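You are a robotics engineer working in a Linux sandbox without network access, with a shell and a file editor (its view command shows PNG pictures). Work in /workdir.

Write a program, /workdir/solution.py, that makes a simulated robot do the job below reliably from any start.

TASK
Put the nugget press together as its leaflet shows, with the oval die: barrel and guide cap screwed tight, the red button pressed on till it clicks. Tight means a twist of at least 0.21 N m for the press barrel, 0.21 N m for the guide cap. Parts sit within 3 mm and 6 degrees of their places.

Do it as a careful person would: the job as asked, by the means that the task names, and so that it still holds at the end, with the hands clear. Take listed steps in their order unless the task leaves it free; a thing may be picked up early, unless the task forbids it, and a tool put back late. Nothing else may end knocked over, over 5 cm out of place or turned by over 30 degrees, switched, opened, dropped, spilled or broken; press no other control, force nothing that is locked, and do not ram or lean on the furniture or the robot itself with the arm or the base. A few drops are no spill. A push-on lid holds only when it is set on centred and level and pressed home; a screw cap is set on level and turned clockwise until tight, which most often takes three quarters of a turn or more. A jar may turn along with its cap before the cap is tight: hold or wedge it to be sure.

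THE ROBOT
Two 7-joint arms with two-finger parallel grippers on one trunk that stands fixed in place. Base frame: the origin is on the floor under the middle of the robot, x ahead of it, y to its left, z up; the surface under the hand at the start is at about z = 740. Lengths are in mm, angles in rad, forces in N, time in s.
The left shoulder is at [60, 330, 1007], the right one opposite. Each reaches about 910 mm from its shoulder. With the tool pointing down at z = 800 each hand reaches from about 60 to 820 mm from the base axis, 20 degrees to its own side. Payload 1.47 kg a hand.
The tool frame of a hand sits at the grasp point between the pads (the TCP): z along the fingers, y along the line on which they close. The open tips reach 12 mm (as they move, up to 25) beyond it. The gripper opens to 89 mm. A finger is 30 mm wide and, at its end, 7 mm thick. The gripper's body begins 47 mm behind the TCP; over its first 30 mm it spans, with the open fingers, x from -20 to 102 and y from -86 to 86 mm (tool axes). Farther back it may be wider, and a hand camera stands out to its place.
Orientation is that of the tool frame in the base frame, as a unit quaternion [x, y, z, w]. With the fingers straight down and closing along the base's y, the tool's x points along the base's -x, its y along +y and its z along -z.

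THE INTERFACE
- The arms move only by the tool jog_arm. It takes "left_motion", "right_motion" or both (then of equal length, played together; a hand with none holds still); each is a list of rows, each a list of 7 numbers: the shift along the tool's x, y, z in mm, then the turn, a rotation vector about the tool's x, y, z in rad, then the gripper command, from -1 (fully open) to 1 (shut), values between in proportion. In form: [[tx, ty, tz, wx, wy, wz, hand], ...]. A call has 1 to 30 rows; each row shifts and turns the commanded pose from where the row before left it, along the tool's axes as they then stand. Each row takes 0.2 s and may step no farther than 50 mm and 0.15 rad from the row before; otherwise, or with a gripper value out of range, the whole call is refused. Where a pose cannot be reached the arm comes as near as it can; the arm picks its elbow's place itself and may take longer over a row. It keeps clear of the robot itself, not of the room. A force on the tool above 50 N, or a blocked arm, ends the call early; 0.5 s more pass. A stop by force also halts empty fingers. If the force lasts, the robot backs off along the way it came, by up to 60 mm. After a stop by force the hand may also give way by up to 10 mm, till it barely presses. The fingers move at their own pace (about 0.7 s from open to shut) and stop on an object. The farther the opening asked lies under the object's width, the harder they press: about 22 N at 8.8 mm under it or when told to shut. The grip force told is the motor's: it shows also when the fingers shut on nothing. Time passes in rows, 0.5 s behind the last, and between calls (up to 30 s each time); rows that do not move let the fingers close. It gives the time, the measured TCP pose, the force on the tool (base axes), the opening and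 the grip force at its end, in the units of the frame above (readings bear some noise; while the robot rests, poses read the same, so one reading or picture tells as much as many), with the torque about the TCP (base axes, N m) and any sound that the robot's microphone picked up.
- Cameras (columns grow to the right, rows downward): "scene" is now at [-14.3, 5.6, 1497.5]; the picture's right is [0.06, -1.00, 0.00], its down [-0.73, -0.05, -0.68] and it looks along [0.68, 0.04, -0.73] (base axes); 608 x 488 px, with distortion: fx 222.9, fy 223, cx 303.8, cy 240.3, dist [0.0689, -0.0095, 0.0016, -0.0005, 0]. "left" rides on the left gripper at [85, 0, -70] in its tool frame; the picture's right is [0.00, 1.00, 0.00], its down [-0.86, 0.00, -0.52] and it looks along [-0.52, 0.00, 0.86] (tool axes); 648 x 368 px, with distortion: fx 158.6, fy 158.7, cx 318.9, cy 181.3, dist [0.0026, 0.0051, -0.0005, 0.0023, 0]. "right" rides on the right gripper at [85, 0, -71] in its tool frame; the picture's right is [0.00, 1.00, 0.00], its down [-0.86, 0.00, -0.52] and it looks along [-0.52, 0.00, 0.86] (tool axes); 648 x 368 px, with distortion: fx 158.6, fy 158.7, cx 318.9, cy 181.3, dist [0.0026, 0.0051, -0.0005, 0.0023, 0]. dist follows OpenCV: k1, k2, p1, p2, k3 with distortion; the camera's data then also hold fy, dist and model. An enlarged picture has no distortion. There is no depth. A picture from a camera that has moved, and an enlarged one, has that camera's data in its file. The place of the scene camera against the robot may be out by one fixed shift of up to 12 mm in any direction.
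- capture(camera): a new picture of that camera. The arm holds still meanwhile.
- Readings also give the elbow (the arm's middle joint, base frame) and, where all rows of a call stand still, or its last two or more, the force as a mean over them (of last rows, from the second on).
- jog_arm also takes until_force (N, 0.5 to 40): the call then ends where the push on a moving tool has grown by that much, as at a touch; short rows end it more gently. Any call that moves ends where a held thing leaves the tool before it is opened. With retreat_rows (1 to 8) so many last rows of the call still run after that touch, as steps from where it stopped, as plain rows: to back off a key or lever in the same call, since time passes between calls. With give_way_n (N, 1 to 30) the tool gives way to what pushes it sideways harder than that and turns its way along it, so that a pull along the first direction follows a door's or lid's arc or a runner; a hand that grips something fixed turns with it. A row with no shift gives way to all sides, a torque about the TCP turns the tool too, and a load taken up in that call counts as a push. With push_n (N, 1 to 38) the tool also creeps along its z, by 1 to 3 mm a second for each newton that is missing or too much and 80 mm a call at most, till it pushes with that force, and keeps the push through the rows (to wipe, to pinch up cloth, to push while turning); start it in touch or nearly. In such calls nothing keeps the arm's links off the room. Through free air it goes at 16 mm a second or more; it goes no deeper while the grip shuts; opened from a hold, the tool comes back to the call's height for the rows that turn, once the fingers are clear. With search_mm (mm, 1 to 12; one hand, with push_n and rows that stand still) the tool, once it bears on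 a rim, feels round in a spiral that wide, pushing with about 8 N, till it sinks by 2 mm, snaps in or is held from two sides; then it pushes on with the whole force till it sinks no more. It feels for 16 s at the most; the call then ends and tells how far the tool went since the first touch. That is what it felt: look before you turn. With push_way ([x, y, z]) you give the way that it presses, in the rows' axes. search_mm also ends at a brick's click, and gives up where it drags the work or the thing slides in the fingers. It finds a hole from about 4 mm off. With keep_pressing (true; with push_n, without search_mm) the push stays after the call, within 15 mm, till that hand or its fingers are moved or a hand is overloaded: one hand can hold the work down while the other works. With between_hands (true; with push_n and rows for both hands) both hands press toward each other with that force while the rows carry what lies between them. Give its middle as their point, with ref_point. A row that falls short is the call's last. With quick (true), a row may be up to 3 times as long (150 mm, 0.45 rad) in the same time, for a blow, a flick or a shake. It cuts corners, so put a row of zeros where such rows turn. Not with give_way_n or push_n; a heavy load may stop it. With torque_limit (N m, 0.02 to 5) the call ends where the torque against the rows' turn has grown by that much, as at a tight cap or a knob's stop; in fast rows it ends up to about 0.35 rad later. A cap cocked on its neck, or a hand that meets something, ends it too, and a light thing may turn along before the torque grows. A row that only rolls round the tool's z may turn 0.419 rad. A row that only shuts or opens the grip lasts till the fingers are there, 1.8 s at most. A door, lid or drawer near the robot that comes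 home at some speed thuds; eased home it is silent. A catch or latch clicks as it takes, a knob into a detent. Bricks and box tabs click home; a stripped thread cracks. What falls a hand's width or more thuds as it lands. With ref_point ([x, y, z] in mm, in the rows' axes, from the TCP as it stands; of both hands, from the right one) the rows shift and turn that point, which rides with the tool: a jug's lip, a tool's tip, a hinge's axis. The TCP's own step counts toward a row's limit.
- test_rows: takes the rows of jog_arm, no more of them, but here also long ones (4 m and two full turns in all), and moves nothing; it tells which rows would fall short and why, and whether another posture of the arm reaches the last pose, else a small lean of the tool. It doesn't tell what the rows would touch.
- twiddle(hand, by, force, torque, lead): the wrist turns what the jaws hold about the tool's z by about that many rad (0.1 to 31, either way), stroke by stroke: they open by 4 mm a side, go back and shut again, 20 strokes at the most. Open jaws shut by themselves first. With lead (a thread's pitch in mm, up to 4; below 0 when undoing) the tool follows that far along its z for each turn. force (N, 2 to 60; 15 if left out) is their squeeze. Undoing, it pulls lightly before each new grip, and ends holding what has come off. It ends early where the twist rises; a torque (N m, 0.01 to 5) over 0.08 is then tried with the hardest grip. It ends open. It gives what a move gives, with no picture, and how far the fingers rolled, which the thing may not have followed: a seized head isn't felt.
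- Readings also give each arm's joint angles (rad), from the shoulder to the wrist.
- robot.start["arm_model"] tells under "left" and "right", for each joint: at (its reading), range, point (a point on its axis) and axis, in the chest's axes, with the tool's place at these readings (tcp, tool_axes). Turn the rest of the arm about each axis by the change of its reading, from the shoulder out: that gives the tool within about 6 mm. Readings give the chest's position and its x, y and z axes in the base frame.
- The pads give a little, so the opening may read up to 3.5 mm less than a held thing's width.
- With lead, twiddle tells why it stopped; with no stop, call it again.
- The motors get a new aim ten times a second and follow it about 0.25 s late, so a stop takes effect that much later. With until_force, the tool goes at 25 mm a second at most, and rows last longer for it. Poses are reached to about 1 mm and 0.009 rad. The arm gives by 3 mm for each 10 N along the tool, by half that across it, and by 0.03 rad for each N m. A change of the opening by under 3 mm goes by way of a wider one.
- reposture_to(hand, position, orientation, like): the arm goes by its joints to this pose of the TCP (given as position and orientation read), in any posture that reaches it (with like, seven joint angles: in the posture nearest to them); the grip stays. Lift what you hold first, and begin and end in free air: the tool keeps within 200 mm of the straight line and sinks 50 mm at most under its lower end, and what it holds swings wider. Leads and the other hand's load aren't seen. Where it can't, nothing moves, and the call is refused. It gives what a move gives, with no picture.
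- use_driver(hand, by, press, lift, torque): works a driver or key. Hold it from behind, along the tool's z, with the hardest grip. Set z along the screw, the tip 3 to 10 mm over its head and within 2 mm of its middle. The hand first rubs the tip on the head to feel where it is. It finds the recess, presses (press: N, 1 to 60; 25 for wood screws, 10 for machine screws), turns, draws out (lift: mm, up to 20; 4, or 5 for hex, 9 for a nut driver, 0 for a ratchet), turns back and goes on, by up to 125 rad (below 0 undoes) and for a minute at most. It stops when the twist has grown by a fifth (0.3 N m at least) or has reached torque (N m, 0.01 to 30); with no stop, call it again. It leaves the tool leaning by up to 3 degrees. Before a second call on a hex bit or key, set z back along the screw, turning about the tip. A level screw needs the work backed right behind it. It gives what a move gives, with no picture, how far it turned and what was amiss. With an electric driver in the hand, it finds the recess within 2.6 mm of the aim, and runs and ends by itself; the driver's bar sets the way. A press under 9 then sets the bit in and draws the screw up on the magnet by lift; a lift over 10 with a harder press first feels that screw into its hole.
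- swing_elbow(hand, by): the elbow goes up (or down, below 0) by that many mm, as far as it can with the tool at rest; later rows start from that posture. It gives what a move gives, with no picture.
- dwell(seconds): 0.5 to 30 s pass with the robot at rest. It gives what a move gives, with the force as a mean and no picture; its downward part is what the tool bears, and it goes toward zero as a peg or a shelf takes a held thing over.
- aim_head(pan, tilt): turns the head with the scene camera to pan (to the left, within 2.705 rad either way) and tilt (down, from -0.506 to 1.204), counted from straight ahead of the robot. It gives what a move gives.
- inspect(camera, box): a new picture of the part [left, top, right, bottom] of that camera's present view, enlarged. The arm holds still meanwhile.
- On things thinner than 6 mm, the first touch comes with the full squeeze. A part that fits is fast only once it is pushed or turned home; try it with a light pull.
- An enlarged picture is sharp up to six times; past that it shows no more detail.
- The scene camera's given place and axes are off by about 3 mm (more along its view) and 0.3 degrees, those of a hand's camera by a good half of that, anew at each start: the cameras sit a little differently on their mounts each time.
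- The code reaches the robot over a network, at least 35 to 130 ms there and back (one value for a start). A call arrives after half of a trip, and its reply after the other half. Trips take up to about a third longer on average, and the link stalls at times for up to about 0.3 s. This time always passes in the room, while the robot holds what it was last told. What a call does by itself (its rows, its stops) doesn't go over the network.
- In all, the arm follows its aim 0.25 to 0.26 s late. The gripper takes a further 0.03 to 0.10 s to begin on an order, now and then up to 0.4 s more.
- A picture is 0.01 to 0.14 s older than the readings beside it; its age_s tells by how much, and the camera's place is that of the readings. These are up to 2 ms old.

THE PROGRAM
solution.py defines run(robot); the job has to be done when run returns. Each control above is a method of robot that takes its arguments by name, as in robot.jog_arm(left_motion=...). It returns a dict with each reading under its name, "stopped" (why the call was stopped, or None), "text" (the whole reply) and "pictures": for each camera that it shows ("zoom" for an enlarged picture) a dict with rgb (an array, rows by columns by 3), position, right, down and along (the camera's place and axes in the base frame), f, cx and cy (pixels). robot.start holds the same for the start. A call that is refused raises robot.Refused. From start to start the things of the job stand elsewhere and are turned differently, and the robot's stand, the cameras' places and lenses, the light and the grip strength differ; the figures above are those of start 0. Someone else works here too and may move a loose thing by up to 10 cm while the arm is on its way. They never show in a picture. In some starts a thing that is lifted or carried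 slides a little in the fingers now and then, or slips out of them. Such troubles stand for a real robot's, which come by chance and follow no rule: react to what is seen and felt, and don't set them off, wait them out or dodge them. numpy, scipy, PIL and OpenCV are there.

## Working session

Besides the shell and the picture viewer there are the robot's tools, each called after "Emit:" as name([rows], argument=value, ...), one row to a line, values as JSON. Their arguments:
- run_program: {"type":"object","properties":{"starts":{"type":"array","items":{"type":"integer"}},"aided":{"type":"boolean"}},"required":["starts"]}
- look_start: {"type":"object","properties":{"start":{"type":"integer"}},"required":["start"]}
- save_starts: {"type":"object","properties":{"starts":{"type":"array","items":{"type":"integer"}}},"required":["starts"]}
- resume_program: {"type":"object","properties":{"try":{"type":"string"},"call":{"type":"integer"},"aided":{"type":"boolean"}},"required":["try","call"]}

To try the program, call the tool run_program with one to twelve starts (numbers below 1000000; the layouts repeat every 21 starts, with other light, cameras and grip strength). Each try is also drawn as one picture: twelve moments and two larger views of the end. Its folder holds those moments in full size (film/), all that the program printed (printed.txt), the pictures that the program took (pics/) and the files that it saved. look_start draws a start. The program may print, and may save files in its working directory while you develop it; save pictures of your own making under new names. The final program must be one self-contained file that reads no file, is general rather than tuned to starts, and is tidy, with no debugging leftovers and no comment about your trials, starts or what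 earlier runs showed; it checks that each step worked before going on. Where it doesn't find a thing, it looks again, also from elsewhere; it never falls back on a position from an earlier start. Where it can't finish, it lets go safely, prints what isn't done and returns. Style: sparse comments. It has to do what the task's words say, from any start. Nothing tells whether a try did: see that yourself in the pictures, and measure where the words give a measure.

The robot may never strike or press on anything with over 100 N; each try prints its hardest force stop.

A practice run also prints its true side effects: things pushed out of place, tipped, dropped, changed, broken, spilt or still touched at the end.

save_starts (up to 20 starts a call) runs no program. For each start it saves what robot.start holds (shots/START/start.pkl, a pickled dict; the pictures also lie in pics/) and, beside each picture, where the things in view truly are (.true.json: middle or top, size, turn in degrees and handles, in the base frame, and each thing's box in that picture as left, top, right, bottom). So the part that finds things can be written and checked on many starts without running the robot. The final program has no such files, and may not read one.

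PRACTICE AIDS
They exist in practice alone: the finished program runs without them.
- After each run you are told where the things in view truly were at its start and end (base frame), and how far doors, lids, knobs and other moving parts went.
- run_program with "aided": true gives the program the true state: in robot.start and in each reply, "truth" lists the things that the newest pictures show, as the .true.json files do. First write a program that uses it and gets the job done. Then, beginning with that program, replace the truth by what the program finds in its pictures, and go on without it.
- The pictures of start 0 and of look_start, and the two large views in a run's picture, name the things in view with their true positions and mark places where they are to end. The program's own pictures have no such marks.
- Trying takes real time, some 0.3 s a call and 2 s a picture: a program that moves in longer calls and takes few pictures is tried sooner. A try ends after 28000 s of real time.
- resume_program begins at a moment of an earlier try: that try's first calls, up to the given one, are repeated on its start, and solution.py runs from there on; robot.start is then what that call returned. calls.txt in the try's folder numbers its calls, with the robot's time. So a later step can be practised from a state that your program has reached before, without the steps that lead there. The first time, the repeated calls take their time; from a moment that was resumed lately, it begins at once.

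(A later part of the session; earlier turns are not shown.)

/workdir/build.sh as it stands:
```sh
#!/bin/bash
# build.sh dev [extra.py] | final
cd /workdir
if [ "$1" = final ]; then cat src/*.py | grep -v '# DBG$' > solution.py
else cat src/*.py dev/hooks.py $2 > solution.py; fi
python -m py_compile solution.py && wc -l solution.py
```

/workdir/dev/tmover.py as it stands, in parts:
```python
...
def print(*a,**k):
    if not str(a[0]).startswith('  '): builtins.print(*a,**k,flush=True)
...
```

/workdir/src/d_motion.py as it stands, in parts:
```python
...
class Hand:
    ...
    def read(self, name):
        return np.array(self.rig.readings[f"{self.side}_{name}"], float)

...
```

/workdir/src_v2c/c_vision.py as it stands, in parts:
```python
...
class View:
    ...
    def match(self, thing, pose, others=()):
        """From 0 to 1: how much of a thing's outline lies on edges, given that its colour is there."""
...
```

```bash
cd /workdir; ./build.sh final && python dev/lint.py; cp -r src src_v2d; cat dev/hooks.py; cat dev/mk.py; cat dev/x_rand.py; cat /tmp/x_w.py; ls dev runs | head -150
```

```text
1819 solution.py
undefined set()


# ---- dev hooks
import pickle, time
np.set_printoptions(precision=1, suppress=True, linewidth=200)
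def show(pose): return np.r_[place(pose), heading(pose), tilt(pose)]
def cpu(): return 'cpu %.0f mem %d' % (time.process_time(), __import__('resource').getrusage(0).ru_maxrss // 1024)
LOG = []
import builtins
def print(*a):
    with open('log.txt', 'a') as f: builtins.print(*a, file=f)
    if a and str(a[0]).startswith(('Trying', 'The ', 'Not ', 'Stopped')): builtins.print(*a)
_view = Rig.view
def _logged(self, camera, point, radius):
    v = _view(self, camera, point, radius)
    b = globals().get('BENCH')
    LOG.append(dict(n=CALLS[0], camera=camera, carrier=v.carrier, mount=self.mounts[camera].copy(), hands=v.hands, grey=v.grey, f=v.f, cx=v.centre[0], cy=v.centre[1],
                    point=point, truth=LAST[0].get('truth'), poses={t.name: p.copy() for t, p in b.poses.items()} if b else {},
                    load=[(h.load.thing.name, h.held) for h in self.hands.values() if h.load]))
    if len(LOG) == 1: LOG[0].update(lenses={c: {k: (np.zeros((*np.shape(v)[:2], 0), np.uint8) if k == 'rgb' else v) for k, v in p.items()} for c, p in self.lenses.items()}, state=globals().get('STATE') and {k: STATE[k] for k in ('mounts', 'greys', 'lenses')})
    pickle.dump(LOG, open('log.pkl', 'wb'))
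    if LOUD: print('   #%d view %s' % (CALLS[0], camera))
    return v
Rig.view = _logged
CALLS, LAST, LOUD = [0], [None], False
_call = Rig.call
def _counted(self, control, **a):
    try: r = _call(self, control, **a)
    except Trouble as e: print('   REFUSED', CALLS, e); raise
    CALLS[0] += 1; LAST[0] = r
    if 'out of reach' in r.get('text', ''): print('   #%d' % CALLS[0], [l for l in r['text'].split('\n') if 'reach' in l])
    if r.get('stopped') and not r['stopped'].startswith(('stopped in row')) or r.get('stopped') and 'asked' not in r['stopped']: print('   #%d STOP' % CALLS[0], r['stopped'])
    if r.get('heard'): print('   #%d heard' % CALLS[0], r['heard'])
    return r
Rig.call = _counted
_binit = Bench.__init__
def _keep(self, rig):
    global BENCH
    _binit(self, rig); BENCH = self
Bench.__init__ = _keep
def true(*words):
    for t in (LAST[0].get('truth') or []):
        if any(w.split()[-1] == t['name'].split()[-1] and w.split()[0] in t['name'] for w in words): print('      true', t['name'], t['centre'], t['yaw'], t['tilt'], t['foot_top_z'])
def lean_of(t): return np.degrees(np.arctan2(t[2, 0], -t[2, 2]))
# mk.py [resume RUN CALL NDONE] [drop NAME:FRACTION[:NTH] ...]  -> builds a dev solution
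import sys,pickle,base64,glob,os,subprocess,zlib
import numpy as np
a=sys.argv[1:]; out='\n'
if a and a[0]=='resume':
    run,call,nd=a[1],int(a[2]),int(a[3]); a=a[4:]
    sys.path.insert(0,'/workdir/dev'); from S import runviews
    import cv2
    Ls=runviews(run); off=Ls[0].e.get('off',0)
    before=[l for l in Ls if l.n<=call]; after=[l for l in Ls if l.n>call]
    st=int(run.split('start')[1])
    cal=[l for l in Ls if l.n>36] or Ls
    mounts={l.camera:l.e['mount'] for l in cal}; greys={l.camera:l.e['grey'] for l in Ls}
    state=Ls[0].e.get('state')
    if state: mounts,greys={**state['mounts'],**mounts},{**state['greys'],**greys}
    lenses=(state or {}).get('lenses') or Ls[0].e.get('lenses') or pickle.load(open(f'/workdir/shots/{st}/start.pkl','rb'))['pictures']
    lenses={c:{k:(np.zeros((*np.shape(v)[:2],0),np.uint8) if k=='rgb' else v) for k,v in p.items()} for c,p in lenses.items()}
    poses=dict((after or before)[0 if after else -1].e['poses'])
    sc=[l for l in before if l.camera=='scene'][-2:]
    seen=[(l.e['point'],{k:l.e[k] for k in ('f','cx','cy','carrier')},cv2.imencode('.png',cv2.imread(l.file))[1].tobytes()) for l in sc if l.file]
    blob=base64.b85encode(zlib.compress(pickle.dumps(dict(mounts=mounts,greys=greys,lenses=lenses,poses=poses,seen=seen,nd=nd,call=call)))).decode()
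    out+=f'STATE={blob!r}\n'+open('/workdir/dev/restore.py').read()
if a and a[0]=='drop':
    plan={}
    for x in a[1:]:
        if '=' in x:
            st,rest=x.split('='); key=pickle.load(open(f'/workdir/shots/{int(st)%21}/start.pkl','rb'))['left_position']
            plan[tuple(key)]=[(y.split(':')[0],float(y.split(':')[1])) for y in rest.split(',')]
    out+='DROPS=%r\nPLAN=%r\n'%([(x.split(':')[0],float(x.split(':')[1])) for x in a[1:] if ':' in x and '=' not in x],plan)+open('/workdir/dev/drop.py').read()
for x in a:
    if x.endswith('.py'): out+=open(x).read()
open('/tmp/extra.py','w').write(out)
subprocess.run(['/workdir/build.sh','dev','/tmp/extra.py'])

_run3 = run
def run(robot):
    rng = np.random.default_rng(int(abs(sum(robot.start['left_contact_force']) * 1000 + sum(robot.start['left_position']) * 10)))
    DROPS.extend((name, round(rng.uniform(LOW, 1), 2)) for name in WHICH)
    print('   drops', DROPS)
    _run3(robot)

LOW, WHICH = 0.3, ('pan', 'die', 'barrel', 'piston', 'cap', 'sleeve', 'handle', 'button')
dev:
S.py
after.py
dims.py
drop.py
ed.py
edgefit.py
err.pkl
hooks.py
lg
lib0.py
lint.py
margins.py
mk.py
mont.py
moved.py
parts.py
restore.py
stats.py
t1.py
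t2.py
texam.py
tfind.py
thandle.py
tmover.py
tseat.py
tsurvey.py
ttrack.py
util.py
x_faults.py
x_hand.py
x_post.py
x_rand.py

runs:
002_start0
003_start0
004_start0
005_start0
006_start0
007_start0
008_start0
009_start0
010_start0
011_start0
012_start0
013_start0
014_start0
014_start2
015_start0
015_start9
016_start0
017_start1
017_start2
017_start3
017_start4
017_start5
017_start6
017_start7
017_start8
018_start9
019_start6
020_start1
020_start10
020_start11
020_start4
020_start5
020_start8
021_start1
022_start0
023_start1
024_start12
024_start13
024_start14
024_start15
025_start0
026_start16
026_start17
027_start16
027_start17
028_start16
029_start18
029_start19
029_start21
029_start23
029_start24
029_start27
029_start28
029_start30
030_start101
030_start102
030_start103
030_start105
030_start23
030_start28
031_start12
031_start13
031_start16
031_start17
031_start5
031_start7
032_start17
033_start106
033_start108
033_start109
033_start110
033_start111
033_start113
033_start114
034_start111
035_start115
035_start116
035_start119
035_start120
035_start121
035_start123
035_start124
```

Emit:
run_program(starts=[1,2], aided=false)

```text
start 1: the program ran to its end; ended at 1030 s after 629 calls; force stops 0; side effects: none; picture: runs/036_start1/film.png
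truly, at the start (base frame, mm): catch pan middle [707.0, -238.0, 751.0], turned -103.0 degrees; oval die middle [566.0, 51.0, 758.0], turned -75.0 degrees; press piston middle [709.0, 159.0, 801.0], turned -83.0 degrees; portion sleeve middle [535.0, -34.0, 747.0], turned -129.0 degrees; press handle middle [571.0, -277.0, 747.0], turned -21.0 degrees; press barrel middle [688.0, 49.0, 773.0], turned 33.0 degrees; guide cap middle [555.0, -185.0, 753.0], turned -105.0 degrees; handle button middle [711.0, -328.0, 748.0], turned 69.0 degrees; noodle die middle [573.0, 137.0, 758.0], turned -95.0 degrees; die board middle [570.0, 94.0, 747.0], turned -95.0 degrees; nugget press stand middle [713.0, -70.0, 772.0], turned -90.0 degrees; enamel pot cover middle [598.0, 340.0, 761.0], turned -90.0 degrees
truly, at the end (base frame, mm): catch pan middle [711.0, -70.0, 765.0], turned -90.0 degrees; oval die middle [723.0, -70.0, 793.0], turned -92.0 degrees; press piston middle [724.0, -70.0, 857.0], turned -84.0 degrees; portion sleeve middle [723.0, -70.0, 886.0], turned -126.0 degrees; press handle middle [723.0, -70.0, 900.0], turned 90.0 degrees; press barrel middle [723.0, -70.0, 829.0], turned 33.0 degrees; guide cap middle [723.0, -70.0, 866.0], turned -85.0 degrees; handle button middle [724.0, -70.0, 916.0], turned 148.0 degrees; gold divider middle [568.0, -607.0, 768.0], turned -90.0 degrees; gold divider middle [568.0, -637.0, 768.0], turned -90.0 degrees; divider holder middle [568.0, -622.0, 749.0], turned -90.0 degrees; charcoal cartridge middle [588.0, 530.0, 761.0], turned -90.0 degrees; party box cover middle [628.0, -472.0, 757.0], turned 0.0 degrees; filter bowl middle [723.0, 597.0, 772.0], turned -90.0 degrees; oil filter pot middle [723.0, 425.0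, 790.0], turned -90.0 degrees; roll rack middle [730.0, -760.0, 749.0], turned 0.0 degrees
Trying again: the sleeve is not where it was.
The press is put together.

start 2: the program ran to its end; ended at 1110 s after 636 calls; force stops 0; side effects: none; picture: runs/036_start2/film.png
truly, at the start (base frame, mm): catch pan middle [727.0, -127.0, 751.0], turned -97.0 degrees; oval die middle [558.0, 139.0, 758.0], turned -74.0 degrees; press piston middle [711.0, 241.0, 801.0], turned 15.0 degrees; portion sleeve middle [559.0, -132.0, 747.0], turned 103.0 degrees; press handle middle [725.0, -212.0, 747.0], turned -4.0 degrees; press barrel middle [727.0, 156.0, 773.0], turned -81.0 degrees; guide cap middle [577.0, 14.0, 753.0], turned -110.0 degrees; handle button middle [637.0, -132.0, 748.0], turned -70.0 degrees; noodle die middle [564.0, 224.0, 758.0], turned -94.0 degrees; die board middle [561.0, 181.0, 747.0], turned -94.0 degrees; nugget press stand middle [713.0, 30.0, 772.0], turned -90.0 degrees; party box cover middle [628.0, -372.0, 757.0], turned 0.0 degrees; enamel pot cover middle [598.0, 440.0, 761.0], turned -90.0 degrees
truly, at the end (base frame, mm): catch pan middle [709.0, 30.0, 765.0], turned -90.0 degrees; oval die middle [723.0, 30.0, 793.0], turned -91.0 degrees; press piston middle [723.0, 30.0, 857.0], turned 16.0 degrees; portion sleeve middle [723.0, 30.0, 886.0], turned 101.0 degrees; press handle middle [723.0, 30.0, 900.0], turned 90.0 degrees; press barrel middle [723.0, 30.0, 829.0], turned -82.0 degrees; guide cap middle [723.0, 30.0, 866.0], turned -90.0 degrees; handle button middle [723.0, 30.0, 916.0], turned -79.0 degrees; gold divider middle [568.0, -537.0, 768.0], turned -90.0 degrees; gold divider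 middle [568.0, -507.0, 768.0], turned -90.0 degrees; charcoal cartridge middle [588.0, 630.0, 761.0], turned -90.0 degrees; divider holder middle [568.0, -522.0, 749.0], turned -90.0 degrees; oil filter pot middle [723.0, 525.0, 790.0], turned -90.0 degrees; enamel pot cover middle [598.0, 440.0, 761.0], turned -90.0 degrees; filter bowl middle [723.0, 697.0, 772.0], turned -90.0 degrees; roll rack middle [730.0, -660.0, 749.0], turned 0.0 degrees
The press is put together.
```

```bash
cd /workdir; cat dev/drop.py dev/tfind.py dev/S.py; grep -n "DROP\|drop" runs/035_start*/log.txt | cut -c1-200
```

```text
_move = Hand.move
def _dropping(self, *legs, speed=30):
    todo = [d for d in DROPS if self.load and d[0] in self.load.thing.name]
    if not todo or len(legs) < 3 or CARRY[0] != 'install':
        return _move(self, *legs, speed=speed)
    DROPS.remove(todo[0])
    path = [self.pose]
    for leg in legs:
        if norm(place(leg[-1]) - place(path[-1])) > 1 or norm(turn_between(path[-1], leg[-1])) > 0.5:
            path += paced([path[-1], *leg], speed, 7)
    k = min(int(todo[0][1] * len(path)), len(path) - 1)
    rows = self.rows(path + [path[-1]] * 4)[:k + 3]
    for r in rows[k:]: r[6] = 1 - 2 * min(self.load.width + 25, 89) / 89
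    print('   DROP', self.load.thing.name, show(path[k] @ inv(self.load.pose)))
    for first in range(0, len(rows), 30):
        self.rig.call('jog_arm', **{f'{self.side}_motion': rows[first:first + 30]})
    self.rig.call('dwell', seconds=1.0)
    self.rig.call('jog_arm', **{f'{self.side}_motion': self.rows([self.pose])})
    self.parked = False
    raise Trouble(f'the {self.load.thing.name} slipped from the fingers (test)')
Hand.move = _dropping
CARRY = ['']
_install = Job.install
def _inst(self, part):
    CARRY[0] = 'install'
    try: return _install(self, part)
    finally: CARRY[0] = ''
Job.install = _inst

_run = run
def run(robot):
    if PLAN:
        key = min(PLAN, key=lambda k: norm(np.subtract(k, robot.start['left_position'])))
        DROPS.extend(PLAN[key]); print('   drops', DROPS)
    _run(robot)
# offline: suspects after a slip.  usage: run:call:THING ...
import sys; sys.path.insert(0,'/workdir/dev')
from S import *
for arg in sys.argv[1:]:
    run,n,name=arg.split(':'); n=int(n); thing=globals()[name]
    Ls=runviews(run); sc=[l for l in Ls if l.camera=='scene']
    before=[l for l in sc if l.n<n][-2:]; after=[l for l in sc if l.n>n][:2]
    b=Bench(None); b.poses={t:p for t,p in after[-1].things if t is not thing}
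    mids=[l.e['point'] for l in after]
    halves=list(zip(mids,[l.v for l in after])); b.last_seen[thing]=[l.v.smooth for l in before]
    t=time.time()
    part=[p for p in PARTS if p.thing is thing][0]
    j=Job.__new__(Job); j.bench=b
    print('==',arg)
    g=b.suspects(halves,thing,j.berths(part)); next(g); next(g)
    print('true',[(x['centre'],x['yaw'],x['tilt']) for l in after[:1] for x in l.e['truth'] or [] if thing.name.split()[-1] in x['name'].split()[-1]],'t',round(time.time()-t))
# loads src/*.py into one namespace for offline tests
import glob,sys,json,time
sys.path.insert(0,'/workdir/dev')
for _f in sorted(glob.glob('/workdir/src/*.py')):
    exec(compile(open(_f).read(),_f,'exec'),globals())
from util import L,load,grid
np.set_printoptions(precision=2,suppress=True,linewidth=170)
def P(pose): return np.r_[place(pose),heading(pose),tilt(pose)]
def overlay(view,items,s=2,crop=None,flip=True,gain=1.0,others=True):
    im=cv2.resize(np.clip(view.rgb[:,:,::-1]*gain,0,255).astype(np.uint8),None,fx=s,fy=s,interpolation=cv2.INTER_CUBIC)
    allu=[]
    for k,(thing,pose) in enumerate(items):
        pts,uv,n=view.outline(thing,pose,[it for j,it in enumerate(items) if j!=k] if others else ())
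        if not len(pts): continue
        sc=view.scale(pts.mean(0))
        miss,clear=view.nearest_edges(uv,n,max(1.5,.5*sc))
        for q,m,c in zip((uv+.5)*s-.5,miss,clear):
            col=(0,255,0) if c>.4 and abs(m)<max(.8,.3*sc) else (255,0,255)
            cv2.circle(im,(int(round(q[0]*8)),int(round(q[1]*8))),7,col,-1,cv2.LINE_AA,3)
        allu.append(uv*s)
    if crop and allu:
        u=np.vstack(allu); c=(u.min(0)+u.max(0))/2
        x0=int(np.clip(c[0]-crop[0]/2,0,max(0,im.shape[1]-crop[0])));y0=int(np.clip(c[1]-crop[1]/2,0,max(0,im.shape[0]-crop[1])))
        im=im[y0:y0+crop[1],x0:x0+crop[0]]
    return np.ascontiguousarray(im[::-1,::-1]) if flip and view.camera!='scene' else np.ascontiguousarray(im)
CAMT=np.eye(4); CAMT[:3,3]=85,0,-70; CAMT[:3,:3]=Rotation.from_matrix(np.c_[[0,1,0],[-.856,0,-.517],[-.517,0,.856]]).as_matrix()
def tcp(r,h):
    T=shift(*r[h+'_position']); T[:3,:3]=Rotation.from_quat(r[h+'_orientation']).as_matrix(); return T
GREY=np.array((135,132,122),np.float32)
def V(run,n,cam,err=np.eye(4),grey=GREY,opening=89):
    # old pictures without readings: start 0 only, stated pose minus its world offset
    p=L(run,n); C=camera_pose(p)
    if cam=='scene':
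        v=View(p,cam,C,err); v.grey=grey; return v
    T=shift(*{'left':(-.3,-1.25,.3),'right':(1.05,.1,.05)}[cam])@C@inv(CAMT)
    v=View(p,cam,T@CAMT,err,[(T,opening)]); v.grey=grey; return v
def logviews(st,run=14):
    import pickle; out=[]
    for h,r,p in pickle.load(open(f'/workdir/runs/{run:03d}_start{st}/log.pkl','rb')):
        if r[h+'_position'][0]<562 and abs(abs(r[h+'_position'][1])-50)<3: continue
        out.append(View(p,h+str(st),tcp(r,h)@CAMT,np.eye(4),[(tcp(r,h),89)])); out[-1].grey=GREY
    return out
THINGS={t.name:t for t in list(globals().values()) if isinstance(t,Thing)}
def show(pose): return P(pose)
def cpu(): return 'cpu %.0f' % time.process_time()
def runviews(run):
    import pickle,os
    d=f'/workdir/runs/{run}'
    log=pickle.load(open(d+'/log.pkl','rb'))
    files=sorted(glob.glob(d+'/pics/*_zoom.png'),key=lambda f:int(os.path.basename(f).split('_')[0]))
    out=[]
    files=files or [None]*len(log)
    for e,f in zip(log,files[-len(log):] if len(files)>=len(log) else files):
        out.append(Lazy(e,f))
    return out
class Lazy:
    def __init__(s,e,f): s.e,s.file,s.n,s.camera=e,f,e['n'],e['camera']; s._v=None
    @property
    def v(s):
        if s._v is None:
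            e=s.e; p=dict(rgb=cv2.imread(s.file)[:,:,::-1],f=e['f'],cx=e['cx'],cy=e['cy'])
            s._v=View(p,e['camera'],e['carrier'],e['mount'],e['hands']); s._v.grey=e['grey']
        return s._v
    @property
    def things(s): return [(THINGS[n],p) for n,p in list(s.e['poses'].items())+s.e['load']]
def byn(run,n): return min(runviews(run),key=lambda l:abs(l.n-n))
def lean_of(t): return np.degrees(np.arctan2(t[2, 0], -t[2, 2]))
def true(*a): pass
CALLS=[0]
runs/035_start115/log.txt:1:   drops [('pan', 0.37), ('die', 0.59), ('barrel', 0.78), ('piston', 0.51), ('cap', 0.87), ('sleeve', 0.85), ('handle', 0.91), ('button', 0.54)]
runs/035_start115/log.txt:32:   DROP catch pan [659.2 -76.9 777.2   9.8   0. ]
runs/035_start115/log.txt:78:   DROP oval die [653.2  88.3 811.3 -81.    0. ]
runs/035_start115/log.txt:109:   DROP barrel [713.2  68.8 836.    7.3   0.1]
runs/035_start115/log.txt:181:   DROP piston [741.2 148.7 799.2   0.    0.1]
runs/035_start116/log.txt:1:   drops [('pan', 0.48), ('die', 0.38), ('barrel', 0.82), ('piston', 0.44), ('cap', 0.74), ('sleeve', 0.97), ('handle', 0.66), ('button', 0.61)]
runs/035_start116/log.txt:46:   DROP catch pan [638.1 -80.5 781.    5.1   0. ]
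runs/035_start116/log.txt:160:   DROP oval die [617.7 127.6 769.5 -62.7   0. ]
runs/035_start116/log.txt:197:   DROP barrel [718.6  49.8 836.4  58.2   0. ]
runs/035_start119/log.txt:1:   drops [('pan', 0.41), ('die', 0.84), ('barrel', 0.65), ('piston', 0.96), ('cap', 0.86), ('sleeve', 0.5), ('handle', 0.65), ('button', 0.72)]
runs/035_start119/log.txt:45:   DROP catch pan [ 661.4 -190.7  772.9    0.7    0.1]
runs/035_start119/log.txt:77:   DROP oval die [712.  -55.3 819.4 -86.3   0. ]
runs/035_start119/log.txt:108:   DROP barrel [620.3 -49.1 807.1  39.4   0.1]
runs/035_start119/log.txt:150:   DROP piston [723.  -69.7 895.   -0.    0. ]
runs/035_start119/log.txt:168:   DROP guide cap [690.8 -90.8 932.8  16.2   0. ]
runs/035_start119/log.txt:211:   DROP sleeve [ 667.1 -160.7  835.2   -0.     0. ]
runs/035_start119/log.txt:267:   DROP handle [ 723.4 -167.3  872.4   59.3    0. ]
runs/035_start119/log.txt:298:   DROP button [648.2 -85.8 864.6  -0.    0. ]
runs/035_start120/log.txt:1:   drops [('pan', 0.61), ('die', 0.44), ('barrel', 0.57), ('piston', 0.87), ('cap', 0.8), ('sleeve', 0.83), ('handle', 0.5), ('button', 0.95)]
runs/035_start120/log.txt:40:   DROP catch pan [623.  -39.1 781.    0.    0. ]
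runs/035_start120/log.txt:101:   DROP oval die [628.9 136.6 769.5 -70.7   0. ]
runs/035_start120/log.txt:140:   DROP barrel [734.9 128.7 833.1  -2.1   0.1]
runs/035_start120/log.txt:184:   DROP piston [723.4  49.6 894.3   0.    0. ]
runs/035_start120/log.txt:219:   DROP guide cap [686.6  16.2 933.2   9.7   0. ]
runs/035_start121/log.txt:1:   drops [('pan', 0.45), ('die', 0.46), ('barrel', 0.64), ('piston', 0.31), ('cap', 0.33), ('sleeve', 0.53), ('handle', 0.91), ('button', 0.69)]
runs/035_start121/log.txt:45:   DROP catch pan [ 635.2 -171.1  781.     2.3    0.1]
runs/035_start121/log.txt:77:   DROP oval die [608.8 -12.  769.5 -84.6   0. ]
runs/035_start121/log.txt:108:   DROP barrel [695.7  -2.9 835.6 -45.8   0.1]
runs/035_start121/log.txt:167:   DROP piston [718.9  93.  771.   -0.    0. ]
runs/035_start121/log.txt:197:   DROP guide cap [ 633.2 -173.7  766.3   14.1    0. ]
runs/035_start121/log.txt:239:   DROP sleeve [640.3 -88.6 850.3  -0.    0. ]
runs/035_start123/log.txt:1:   drops [('pan', 0.53), ('die', 0.47), ('barrel', 0.98), ('piston', 0.32), ('cap', 0.99), ('sleeve', 0.71), ('handle', 0.69), ('button', 0.58)]
runs/035_start123/log.txt:32:   DROP catch pan [622.3 -51.7 770.5  -2.7   0. ]
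runs/035_start123/log.txt:92:   DROP oval die [605.3  84.2 773.4 -84.3   0. ]
runs/035_start123/log.txt:123:   DROP barrel [723.   30.  837.   10.1   0. ]
runs/035_start123/log.txt:168:   DROP piston [739.2 199.2 771.1   0.1   0.1]
runs/035_start123/log.txt:198:   DROP guide cap [723.   30.  934.   20.1   0. ]
runs/035_start123/log.txt:289:   DROP sleeve [657.8  23.7 877.3   0.1   0. ]
runs/035_start124/log.txt:1:   drops [('pan', 0.41), ('die', 0.73), ('barrel', 0.79), ('piston', 0.91), ('cap', 0.48), ('sleeve', 0.98), ('handle', 0.56), ('button', 0.57)]
runs/035_start124/log.txt:32:   DROP catch pan [ 654.2 -170.7  777.5    1.3    0.1]
runs/035_start124/log.txt:77:   DROP oval die [650.  -45.4 819.  -88.    0. ]
runs/035_start124/log.txt:125:   DROP barrel [721.2 -31.  836.   -0.    0. ]
runs/035_start124/log.txt:185:   DROP piston [722.2 -63.5 895.   -0.    0. ]
runs/035_start124/log.txt:394:   DROP guide cap [ 615.4 -106.1  809.4    9.4    0. ]
runs/035_start124/log.txt:436:   DROP sleeve [723.  -69.8 934.   -0.    0. ]
runs/035_start124/log.txt:534:   DROP handle [ 705.9 -176.8  840.2   33.7    0. ]
runs/035_start124/log.txt:563:   DROP button [619.3 -92.  792.2  -0.    0. ]
```

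```bash
cd /workdir; cat dev/tmover.py
```

```text
exec(open('/workdir/dev/S.py').read())
import os,pickle,builtins
def print(*a,**k):
    if not str(a[0]).startswith('  '): builtins.print(*a,**k,flush=True)
def layouts():
    out={}
    for run in sorted(os.listdir('/workdir/runs'),reverse=True):
        f=f'/workdir/runs/{run}/log.pkl'
        if not os.path.exists(f) or run[:3]<'017': continue
        st=int(run.split('start')[1])%21
        if st in out: continue
        log=pickle.load(open(f,'rb'))
        if log[0].get('state') or not isinstance(log[0],dict): continue
        es=[e for e in log if 36<e['n']<56 and len(e['poses'])>=11]
        if es:
            p={THINGS[n]:q for n,q in es[0]['poses'].items()}
            if LEAFLET not in p or run[:3]<'021': p[LEAFLET]=p[STAND]@shift(90,0,1)@pitch(-60)
            if len(p)==12: out[st]=p
    return out
class FB:
    def __init__(s,poses): s.poses=poses
    stand=Bench.stand; things=Bench.things
if __name__=='__main__':
    L=layouts(); print(sorted(L))
    rng=np.random.default_rng(int(sys.argv[1])); tally=Counter()
    for st in sorted(L)[int(sys.argv[1])%2::2]:
        for k,part in enumerate(PARTS):
            for rep in range(int(sys.argv[2])):
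                poses=dict(L[st]); stand=poses[STAND]
                for q in PARTS[:k]: poses[q.thing]=stand@q.seat
                for _ in range(200):
                    a,r=rng.uniform(0,2*np.pi),rng.uniform(45,100)
                    p=shift(r*np.cos(a),r*np.sin(a))@L[st][part.thing]; p[2,3]=TABLE
                    pts=carry(p,part.thing.skin[:300]); rel=carry(inv(stand),pts)
                    if clearance(pts,[(t,q) for t,q in poses.items() if t is not part.thing]+[(NEIGHBOURS,stand)])>8 and rel[:,0].min()>-228 and rel[:,1].min()>-290 and not (rel[:,0].max()>85 and abs(rel[:,1]).min()<215): break
                else: continue
                poses[part.thing]=p
                job=Job.__new__(Job); job.bench=FB(poses); job.done=PARTS[:k]
                pl=Planner(part,job.bench)
                d=pl.deliveries(p,part.grips(),job.routes(part))
                if d: tally['direct']+=1; continue
                if pl.removals(p,[]): tally['aside']+=1; continue
                near=job.beside(part)
                ok=False
                for o in near:
                    q=dict(poses); del q[o.thing]; pl=Planner(part,FB(q))
                    if pl.deliveries(p,part.grips(),job.routes(part)) or pl.removals(p,[]): ok=True; break
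                tally['neighbour' if ok else 'none']+=1
                if not ok: print(st,part.thing.name,'at',place(p).round(),'rel',place(inv(stand)@p).round(),'heading',round(heading(p)),'moved',round(r))
        print('layout',st,dict(tally),cpu())
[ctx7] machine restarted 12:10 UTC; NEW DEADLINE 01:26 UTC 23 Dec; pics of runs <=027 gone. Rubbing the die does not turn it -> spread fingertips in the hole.
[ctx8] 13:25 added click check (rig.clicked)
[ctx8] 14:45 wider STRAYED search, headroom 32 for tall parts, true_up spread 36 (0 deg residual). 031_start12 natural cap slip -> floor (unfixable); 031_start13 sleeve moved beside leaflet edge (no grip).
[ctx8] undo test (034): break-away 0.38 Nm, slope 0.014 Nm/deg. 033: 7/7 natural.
```

```bash
cd /workdir
cat > /tmp/dt.py <<'E'
import glob,re
for f in sorted(glob.glob('/workdir/runs/0[23]*/log.txt')):
    ls=open(f).read().split('\n'); sy=None
    for i,l in enumerate(ls):
        m=re.match(r'calibrated \[\s*(\S+)\s+(\S+)',l)
        if m: sy=float(m[2])
        m=re.match(r'   DROP (.*) \[(.*)\]',l)
        if m and sy is not None and any(w in m[1] for w in ('cap','sleeve','button','barrel','die')):
            p=[float(x) for x in m[2].split()]; w=m[1].split()[-1]; t=None
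            for k in ls[i+1:i+14]:
                mm=re.match(r'      true (.*) \[(.*)\] (\S+) (\S+) \[',k)
                if mm and w in mm[1]: c=[float(x) for x in mm[2].split(',')]; t=(round(c[0]-723),round(c[1]-sy),round(c[2]-740),mm[4]); break
            print(w.ljust(7),f.split('/')[3].ljust(13),'from',(round(p[0]-723),round(p[1]-sy),round(p[2]-740)),'to',t)
E
python /tmp/dt.py | sort
```

```text
barrel  024_start14   from (-39, -188, 15) to (-57, -197, 33, '0')
barrel  031_start5    from (-19, 97, 74) to (-17, 100, 33, '0')
barrel  035_start115  from (-10, 38, 96) to (48, 162, 29, '92')
barrel  035_start116  from (-4, 20, 96) to (48, 177, 29, '92')
barrel  035_start119  from (-103, 21, 67) to (-132, 26, 33, '0')
barrel  035_start120  from (12, 98, 93) to (11, 110, 33, '0')
barrel  035_start121  from (-27, 67, 96) to (-39, 168, 29, '92')
barrel  035_start123  from (0, 0, 97) to (-3, 119, 33, '0')
barrel  035_start124  from (-2, 39, 96) to (2, 97, 34, '104')
button  035_start119  from (-75, -16, 125) to (-155, -25, 10, '90')
button  035_start124  from (-104, -22, 52) to (-80, -77, 10, '90')
cap     024_start13   from (-25, -113, 67) to (-40, -163, 13, '0')
cap     024_start15   from (-14, -55, 190) to (-68, -220, 13, '178')
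cap     031_start7    from (-153, -69, 15) to (-165, -75, 13, '0')
cap     035_start119  from (-32, -21, 193) to (-147, -73, 13, '0')
cap     035_start120  from (-36, -14, 193) to (-57, -198, -727, '0')
cap     035_start121  from (-90, -104, 26) to (-100, -107, 13, '0')
cap     035_start123  from (0, 0, 194) to (-24, -108, 13, '180')
cap     035_start124  from (-108, -36, 69) to (-125, -35, 13, '0')
die     024_start13   from (-106, 91, 30) to (-115, 107, 18, '1')
die     024_start15   from (-40, 40, 79) to (-55, 83, 11, '19')
die     031_start7    from (-26, 26, 79) to (-64, 60, 14, '153')
die     035_start115  from (-70, 58, 71) to (-75, 62, 15, '10')
die     035_start116  from (-105, 97, 30) to (-114, 113, 18, '0')
die     035_start119  from (-11, 14, 79) to (-25, 36, 66, '7')
die     035_start120  from (-94, 106, 30) to (-103, 118, 13, '16')
die     035_start121  from (-114, 58, 30) to (-120, 75, 11, '19')
die     035_start123  from (-118, 54, 33) to (-125, 70, 12, '21')
die     035_start124  from (-73, 24, 79) to (-102, -15, 3, '180')
sleeve  024_start14   from (-27, -101, 73) to (-28, -101, 9, '90')
sleeve  031_start7    from (-20, -3, 193) to (-170, 31, 7, '180')
sleeve  035_start119  from (-56, -91, 95) to (-32, -102, 9, '90')
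sleeve  035_start121  from (-83, -19, 110) to (-91, -5, 9, '90')
sleeve  035_start123  from (-65, -6, 137) to (-466, 78, -733, '0')
sleeve  035_start124  from (0, 0, 194) to (-150, -10, 9, '90')
```

```bash
cd /workdir; sed -n 195,262p runs/035_start116/log.txt | cut -c1-330
```

```text
  at grip [ 0.  -0.4  0.1] [ 0.2 -0.4  0.9]
  width 55.8 27.9 [ 1.  -0.1 -0.5]
   DROP barrel [718.6  49.8 836.4  58.2   0. ]
TROUBLE [445] [('left', array([723.7,  31.1, 896.4,  20.2, 150.1]), 0.1)]
Trying again: the barrel slipped from the fingers (test).
barrel [445] cpu 187 mem 345 735.5
  standing 0.43 [685.3 341.6 740.   -0.    0. ] cpu 192 mem 345
  suspects [(0.43, [685.0, 342.0, 740.0, -0.0, 0.0]), (0.36, [745.0, 200.0, 754.0, -7.0, 45.0]), (0.3, [735.0, 202.0, 755.0, -6.0, 45.0]), (0.29, [730.0, 198.0, 810.0, -79.0, 145.0]), (0.27, [766.0, 179.0, 761.0, 20.0, 51.0])] cpu 222 mem 345
      true press barrel [771.0, 207.0, 769.0] 23.0 92 [733.0, 805.0]
  examine barrel 0.55 [712.1 351.3 728.9  -0.   14.2] [463] cpu 225 mem 345
      true press barrel [771.0, 207.0, 769.0] 23.0 92 [733.0, 805.0]
  options 369 [1.2, 1.3, 1.3] cpu 226 mem 345
  plan barrel left 55.5 az/lean [(5, 35), (10, 38)] [722.8  30.2 802.   20.    0. ] cpu 226 mem 345
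  track barrel 0.51 [715.1 351.3 728.9  84.4  14.2]
      true press barrel [771.0, 207.0, 769.0] 23.0 92 [733.0, 805.0]
  track barrel 0.54 [722.2 355.8 728.9  86.4  14.2]
      true press barrel [771.0, 207.0, 769.0] 23.0 92 [733.0, 805.0]
  at grip [ 0.2 -0.3  0.1] [ 0.3 -0.3  1.3]
  width 13.2 27.9 [ 0.1  0.6 -0.1]
TROUBLE [481] [('left', array([720. , 369.6, 785.5,  16.6, 142.3]), 13.2)]
Trying again: the fingers missed the barrel.
barrel [481] cpu 228 mem 345 819.0
  standing 0.44 [692.7 351.4 740.    0.    0. ] cpu 234 mem 345
  suspects [(0.44, [693.0, 351.0, 740.0, 0.0, 0.0]), (0.38, [718.0, 351.0, 758.0, -5.0, 44.0]), (0.37, [778.0, 201.0, 805.0, -167.0, 135.0]), (0.36, [774.0, 200.0, 809.0, -167.0, 135.0]), (0.34, [730.0, 200.0, 760.0, -5.0, 45.0])] cpu 269 mem 345
      true press barrel [771.0, 207.0, 769.0] 23.0 92 [733.0, 805.0]
  examine barrel 0.47 [732.2 339.3 784.7  37.6 103.9] [499] cpu 291 mem 345
      true press barrel [771.0, 207.0, 769.0] 23.0 92 [733.0, 805.0]
  options 0 [] cpu 291 mem 345
  removals 1325 15 [8.8, 8.8, 8.9, 9.0, 9.0] cpu 296 mem 345
  plan barrel left 55.5 az/lean [(-61, 64), (-60, -30)] [545.7  65.3 744.6 120.   10. ] cpu 296 mem 345
  track barrel 0.47 [737.7 340.3 784.7 -61.1 103.9]
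      true press barrel [771.0, 207.0, 769.0] 23.0 92 [733.0, 805.0]
TROUBLE [515] [('left', array([712.7, 385.5, 820.1, -60.7, 115.7]), 77.3)]
Trying again: the fingers met something on their way to the barrel.
barrel [515] cpu 297 mem 345 920.0
  standing 0.45 [692.7 351.3 740.    0.    0. ] cpu 301 mem 345
  suspects [(0.45, [693.0, 351.0, 740.0, 0.0, 0.0]), (0.43, [711.0, 380.0, 761.0, -19.0, 48.0]), (0.35, [669.0, 352.0, 805.0, 82.0, 133.0]), (0.34, [729.0, 200.0, 761.0, -5.0, 45.0]), (0.31, [705.0, 373.0, 764.0, -13.0, 47.0])] cpu 327 mem 345
      true press barrel [771.0, 207.0, 769.0] 23.0 92 [733.0, 805.0]
  examine barrel 0.51 [717.1 362.7 728.8   3.3   8.4] [531] cpu 355 mem 345
      true press barrel [771.0, 207.0, 769.0] 23.0 92 [733.0, 805.0]
  options 387 [1.2, 1.3, 1.3] cpu 355 mem 345
  plan barrel left 55.5 az/lean [(20, 37), (20, 38)] [722.8  30.2 802.   30.    0. ] cpu 356 mem 345
  track barrel 0.49 [723.7 373.2 728.8  98.9   8.4]
      true press barrel [771.0, 207.0, 769.0] 23.0 92 [733.0, 805.0]
  track barrel 0.52 [727.2 369.7 728.8 100.3   8.4]
      true press barrel [771.0, 207.0, 769.0] 23.0 92 [733.0, 805.0]
  at grip [-0.2  0.3  0.3] [ 1.1 -0.3 -0.6]
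  width 0.0 22.1 [ 0.6  0.9 -0.2]
TROUBLE [555] [('left', array([722.8, 376.7, 787.4,  27. , 142.4]), 0.0)]
Trying again: the fingers missed the barrel.
barrel [555] cpu 358 mem 345 1032.0
  standing 0.43 [677.  352.7 740.   -0.    0. ] cpu 363 mem 345
  suspects [(0.45, [662.0, 341.0, 811.0, -173.0, 150.0]), (0.45, [686.0, 368.0, 767.0, 84.0, 91.0]), (0.43, [677.0, 353.0, 740.0, -0.0, 0.0]), (0.42, [698.0, 375.0, 763.0, -18.0, 46.0]), (0.39, [713.0, 368.0, 764.0, -17.0, 61.0])] cpu 386 mem 345
      true press barrel [771.0, 207.0, 769.0] 23.0 92 [733.0, 805.0]
  examine barrel 0.47 [687.7 384.2 803.9  88.2 134.1] [573] cpu 417 mem 345
      true press barrel [771.0, 207.0, 769.0] 23.0 92 [733.0, 805.0]
  options 0 [] cpu 417 mem 345
  removals 352 15 [17.8, 17.9, 17.9, 17.9, 17.9] cpu 420 mem 345
  plan barrel left 58 az/lean [(-41, -4), (0, 40)] [659.8 170.2 769.5   0.   90. ] cpu 420 mem 345
  track barrel 0.3 [687.7 384.1 803.9 139.5 134.1]
      true press barrel [771.0, 207.0, 769.0] 23.0 92 [733.0, 805.0]
TROUBLE [582] [('left', array([699.8, 374.2, 863.7, -40.8, 175.4]), 80.1)]
Trying again: the barrel is not where it was.
barrel [582] cpu 421 mem 345 1125.1
  standing 0.41 [679.9 349.  740.    0.    0. ] cpu 426 mem 345
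  suspects [(0.5, [703.0, 377.0, 758.0, 2.0, 46.0]), (0.49, [661.0, 357.0, 811.0, -177.0, 143.0]), (0.43, [701.0, 376.0, 761.0, -17.0, 48.0]), (0.43, [659.0, 356.0, 811.0, -178.0, 158.0]), (0.41, [680.0, 349.0, 740.0, 0.0, 0.0])] cpu 450 mem 345
      true press barrel [771.0, 207.0, 769.0] 23.0 92 [733.0, 805.0]
  examine barrel 0.52 [722.5 391.1 738.4  18.7  33.8] [597] cpu 474 mem 345
```

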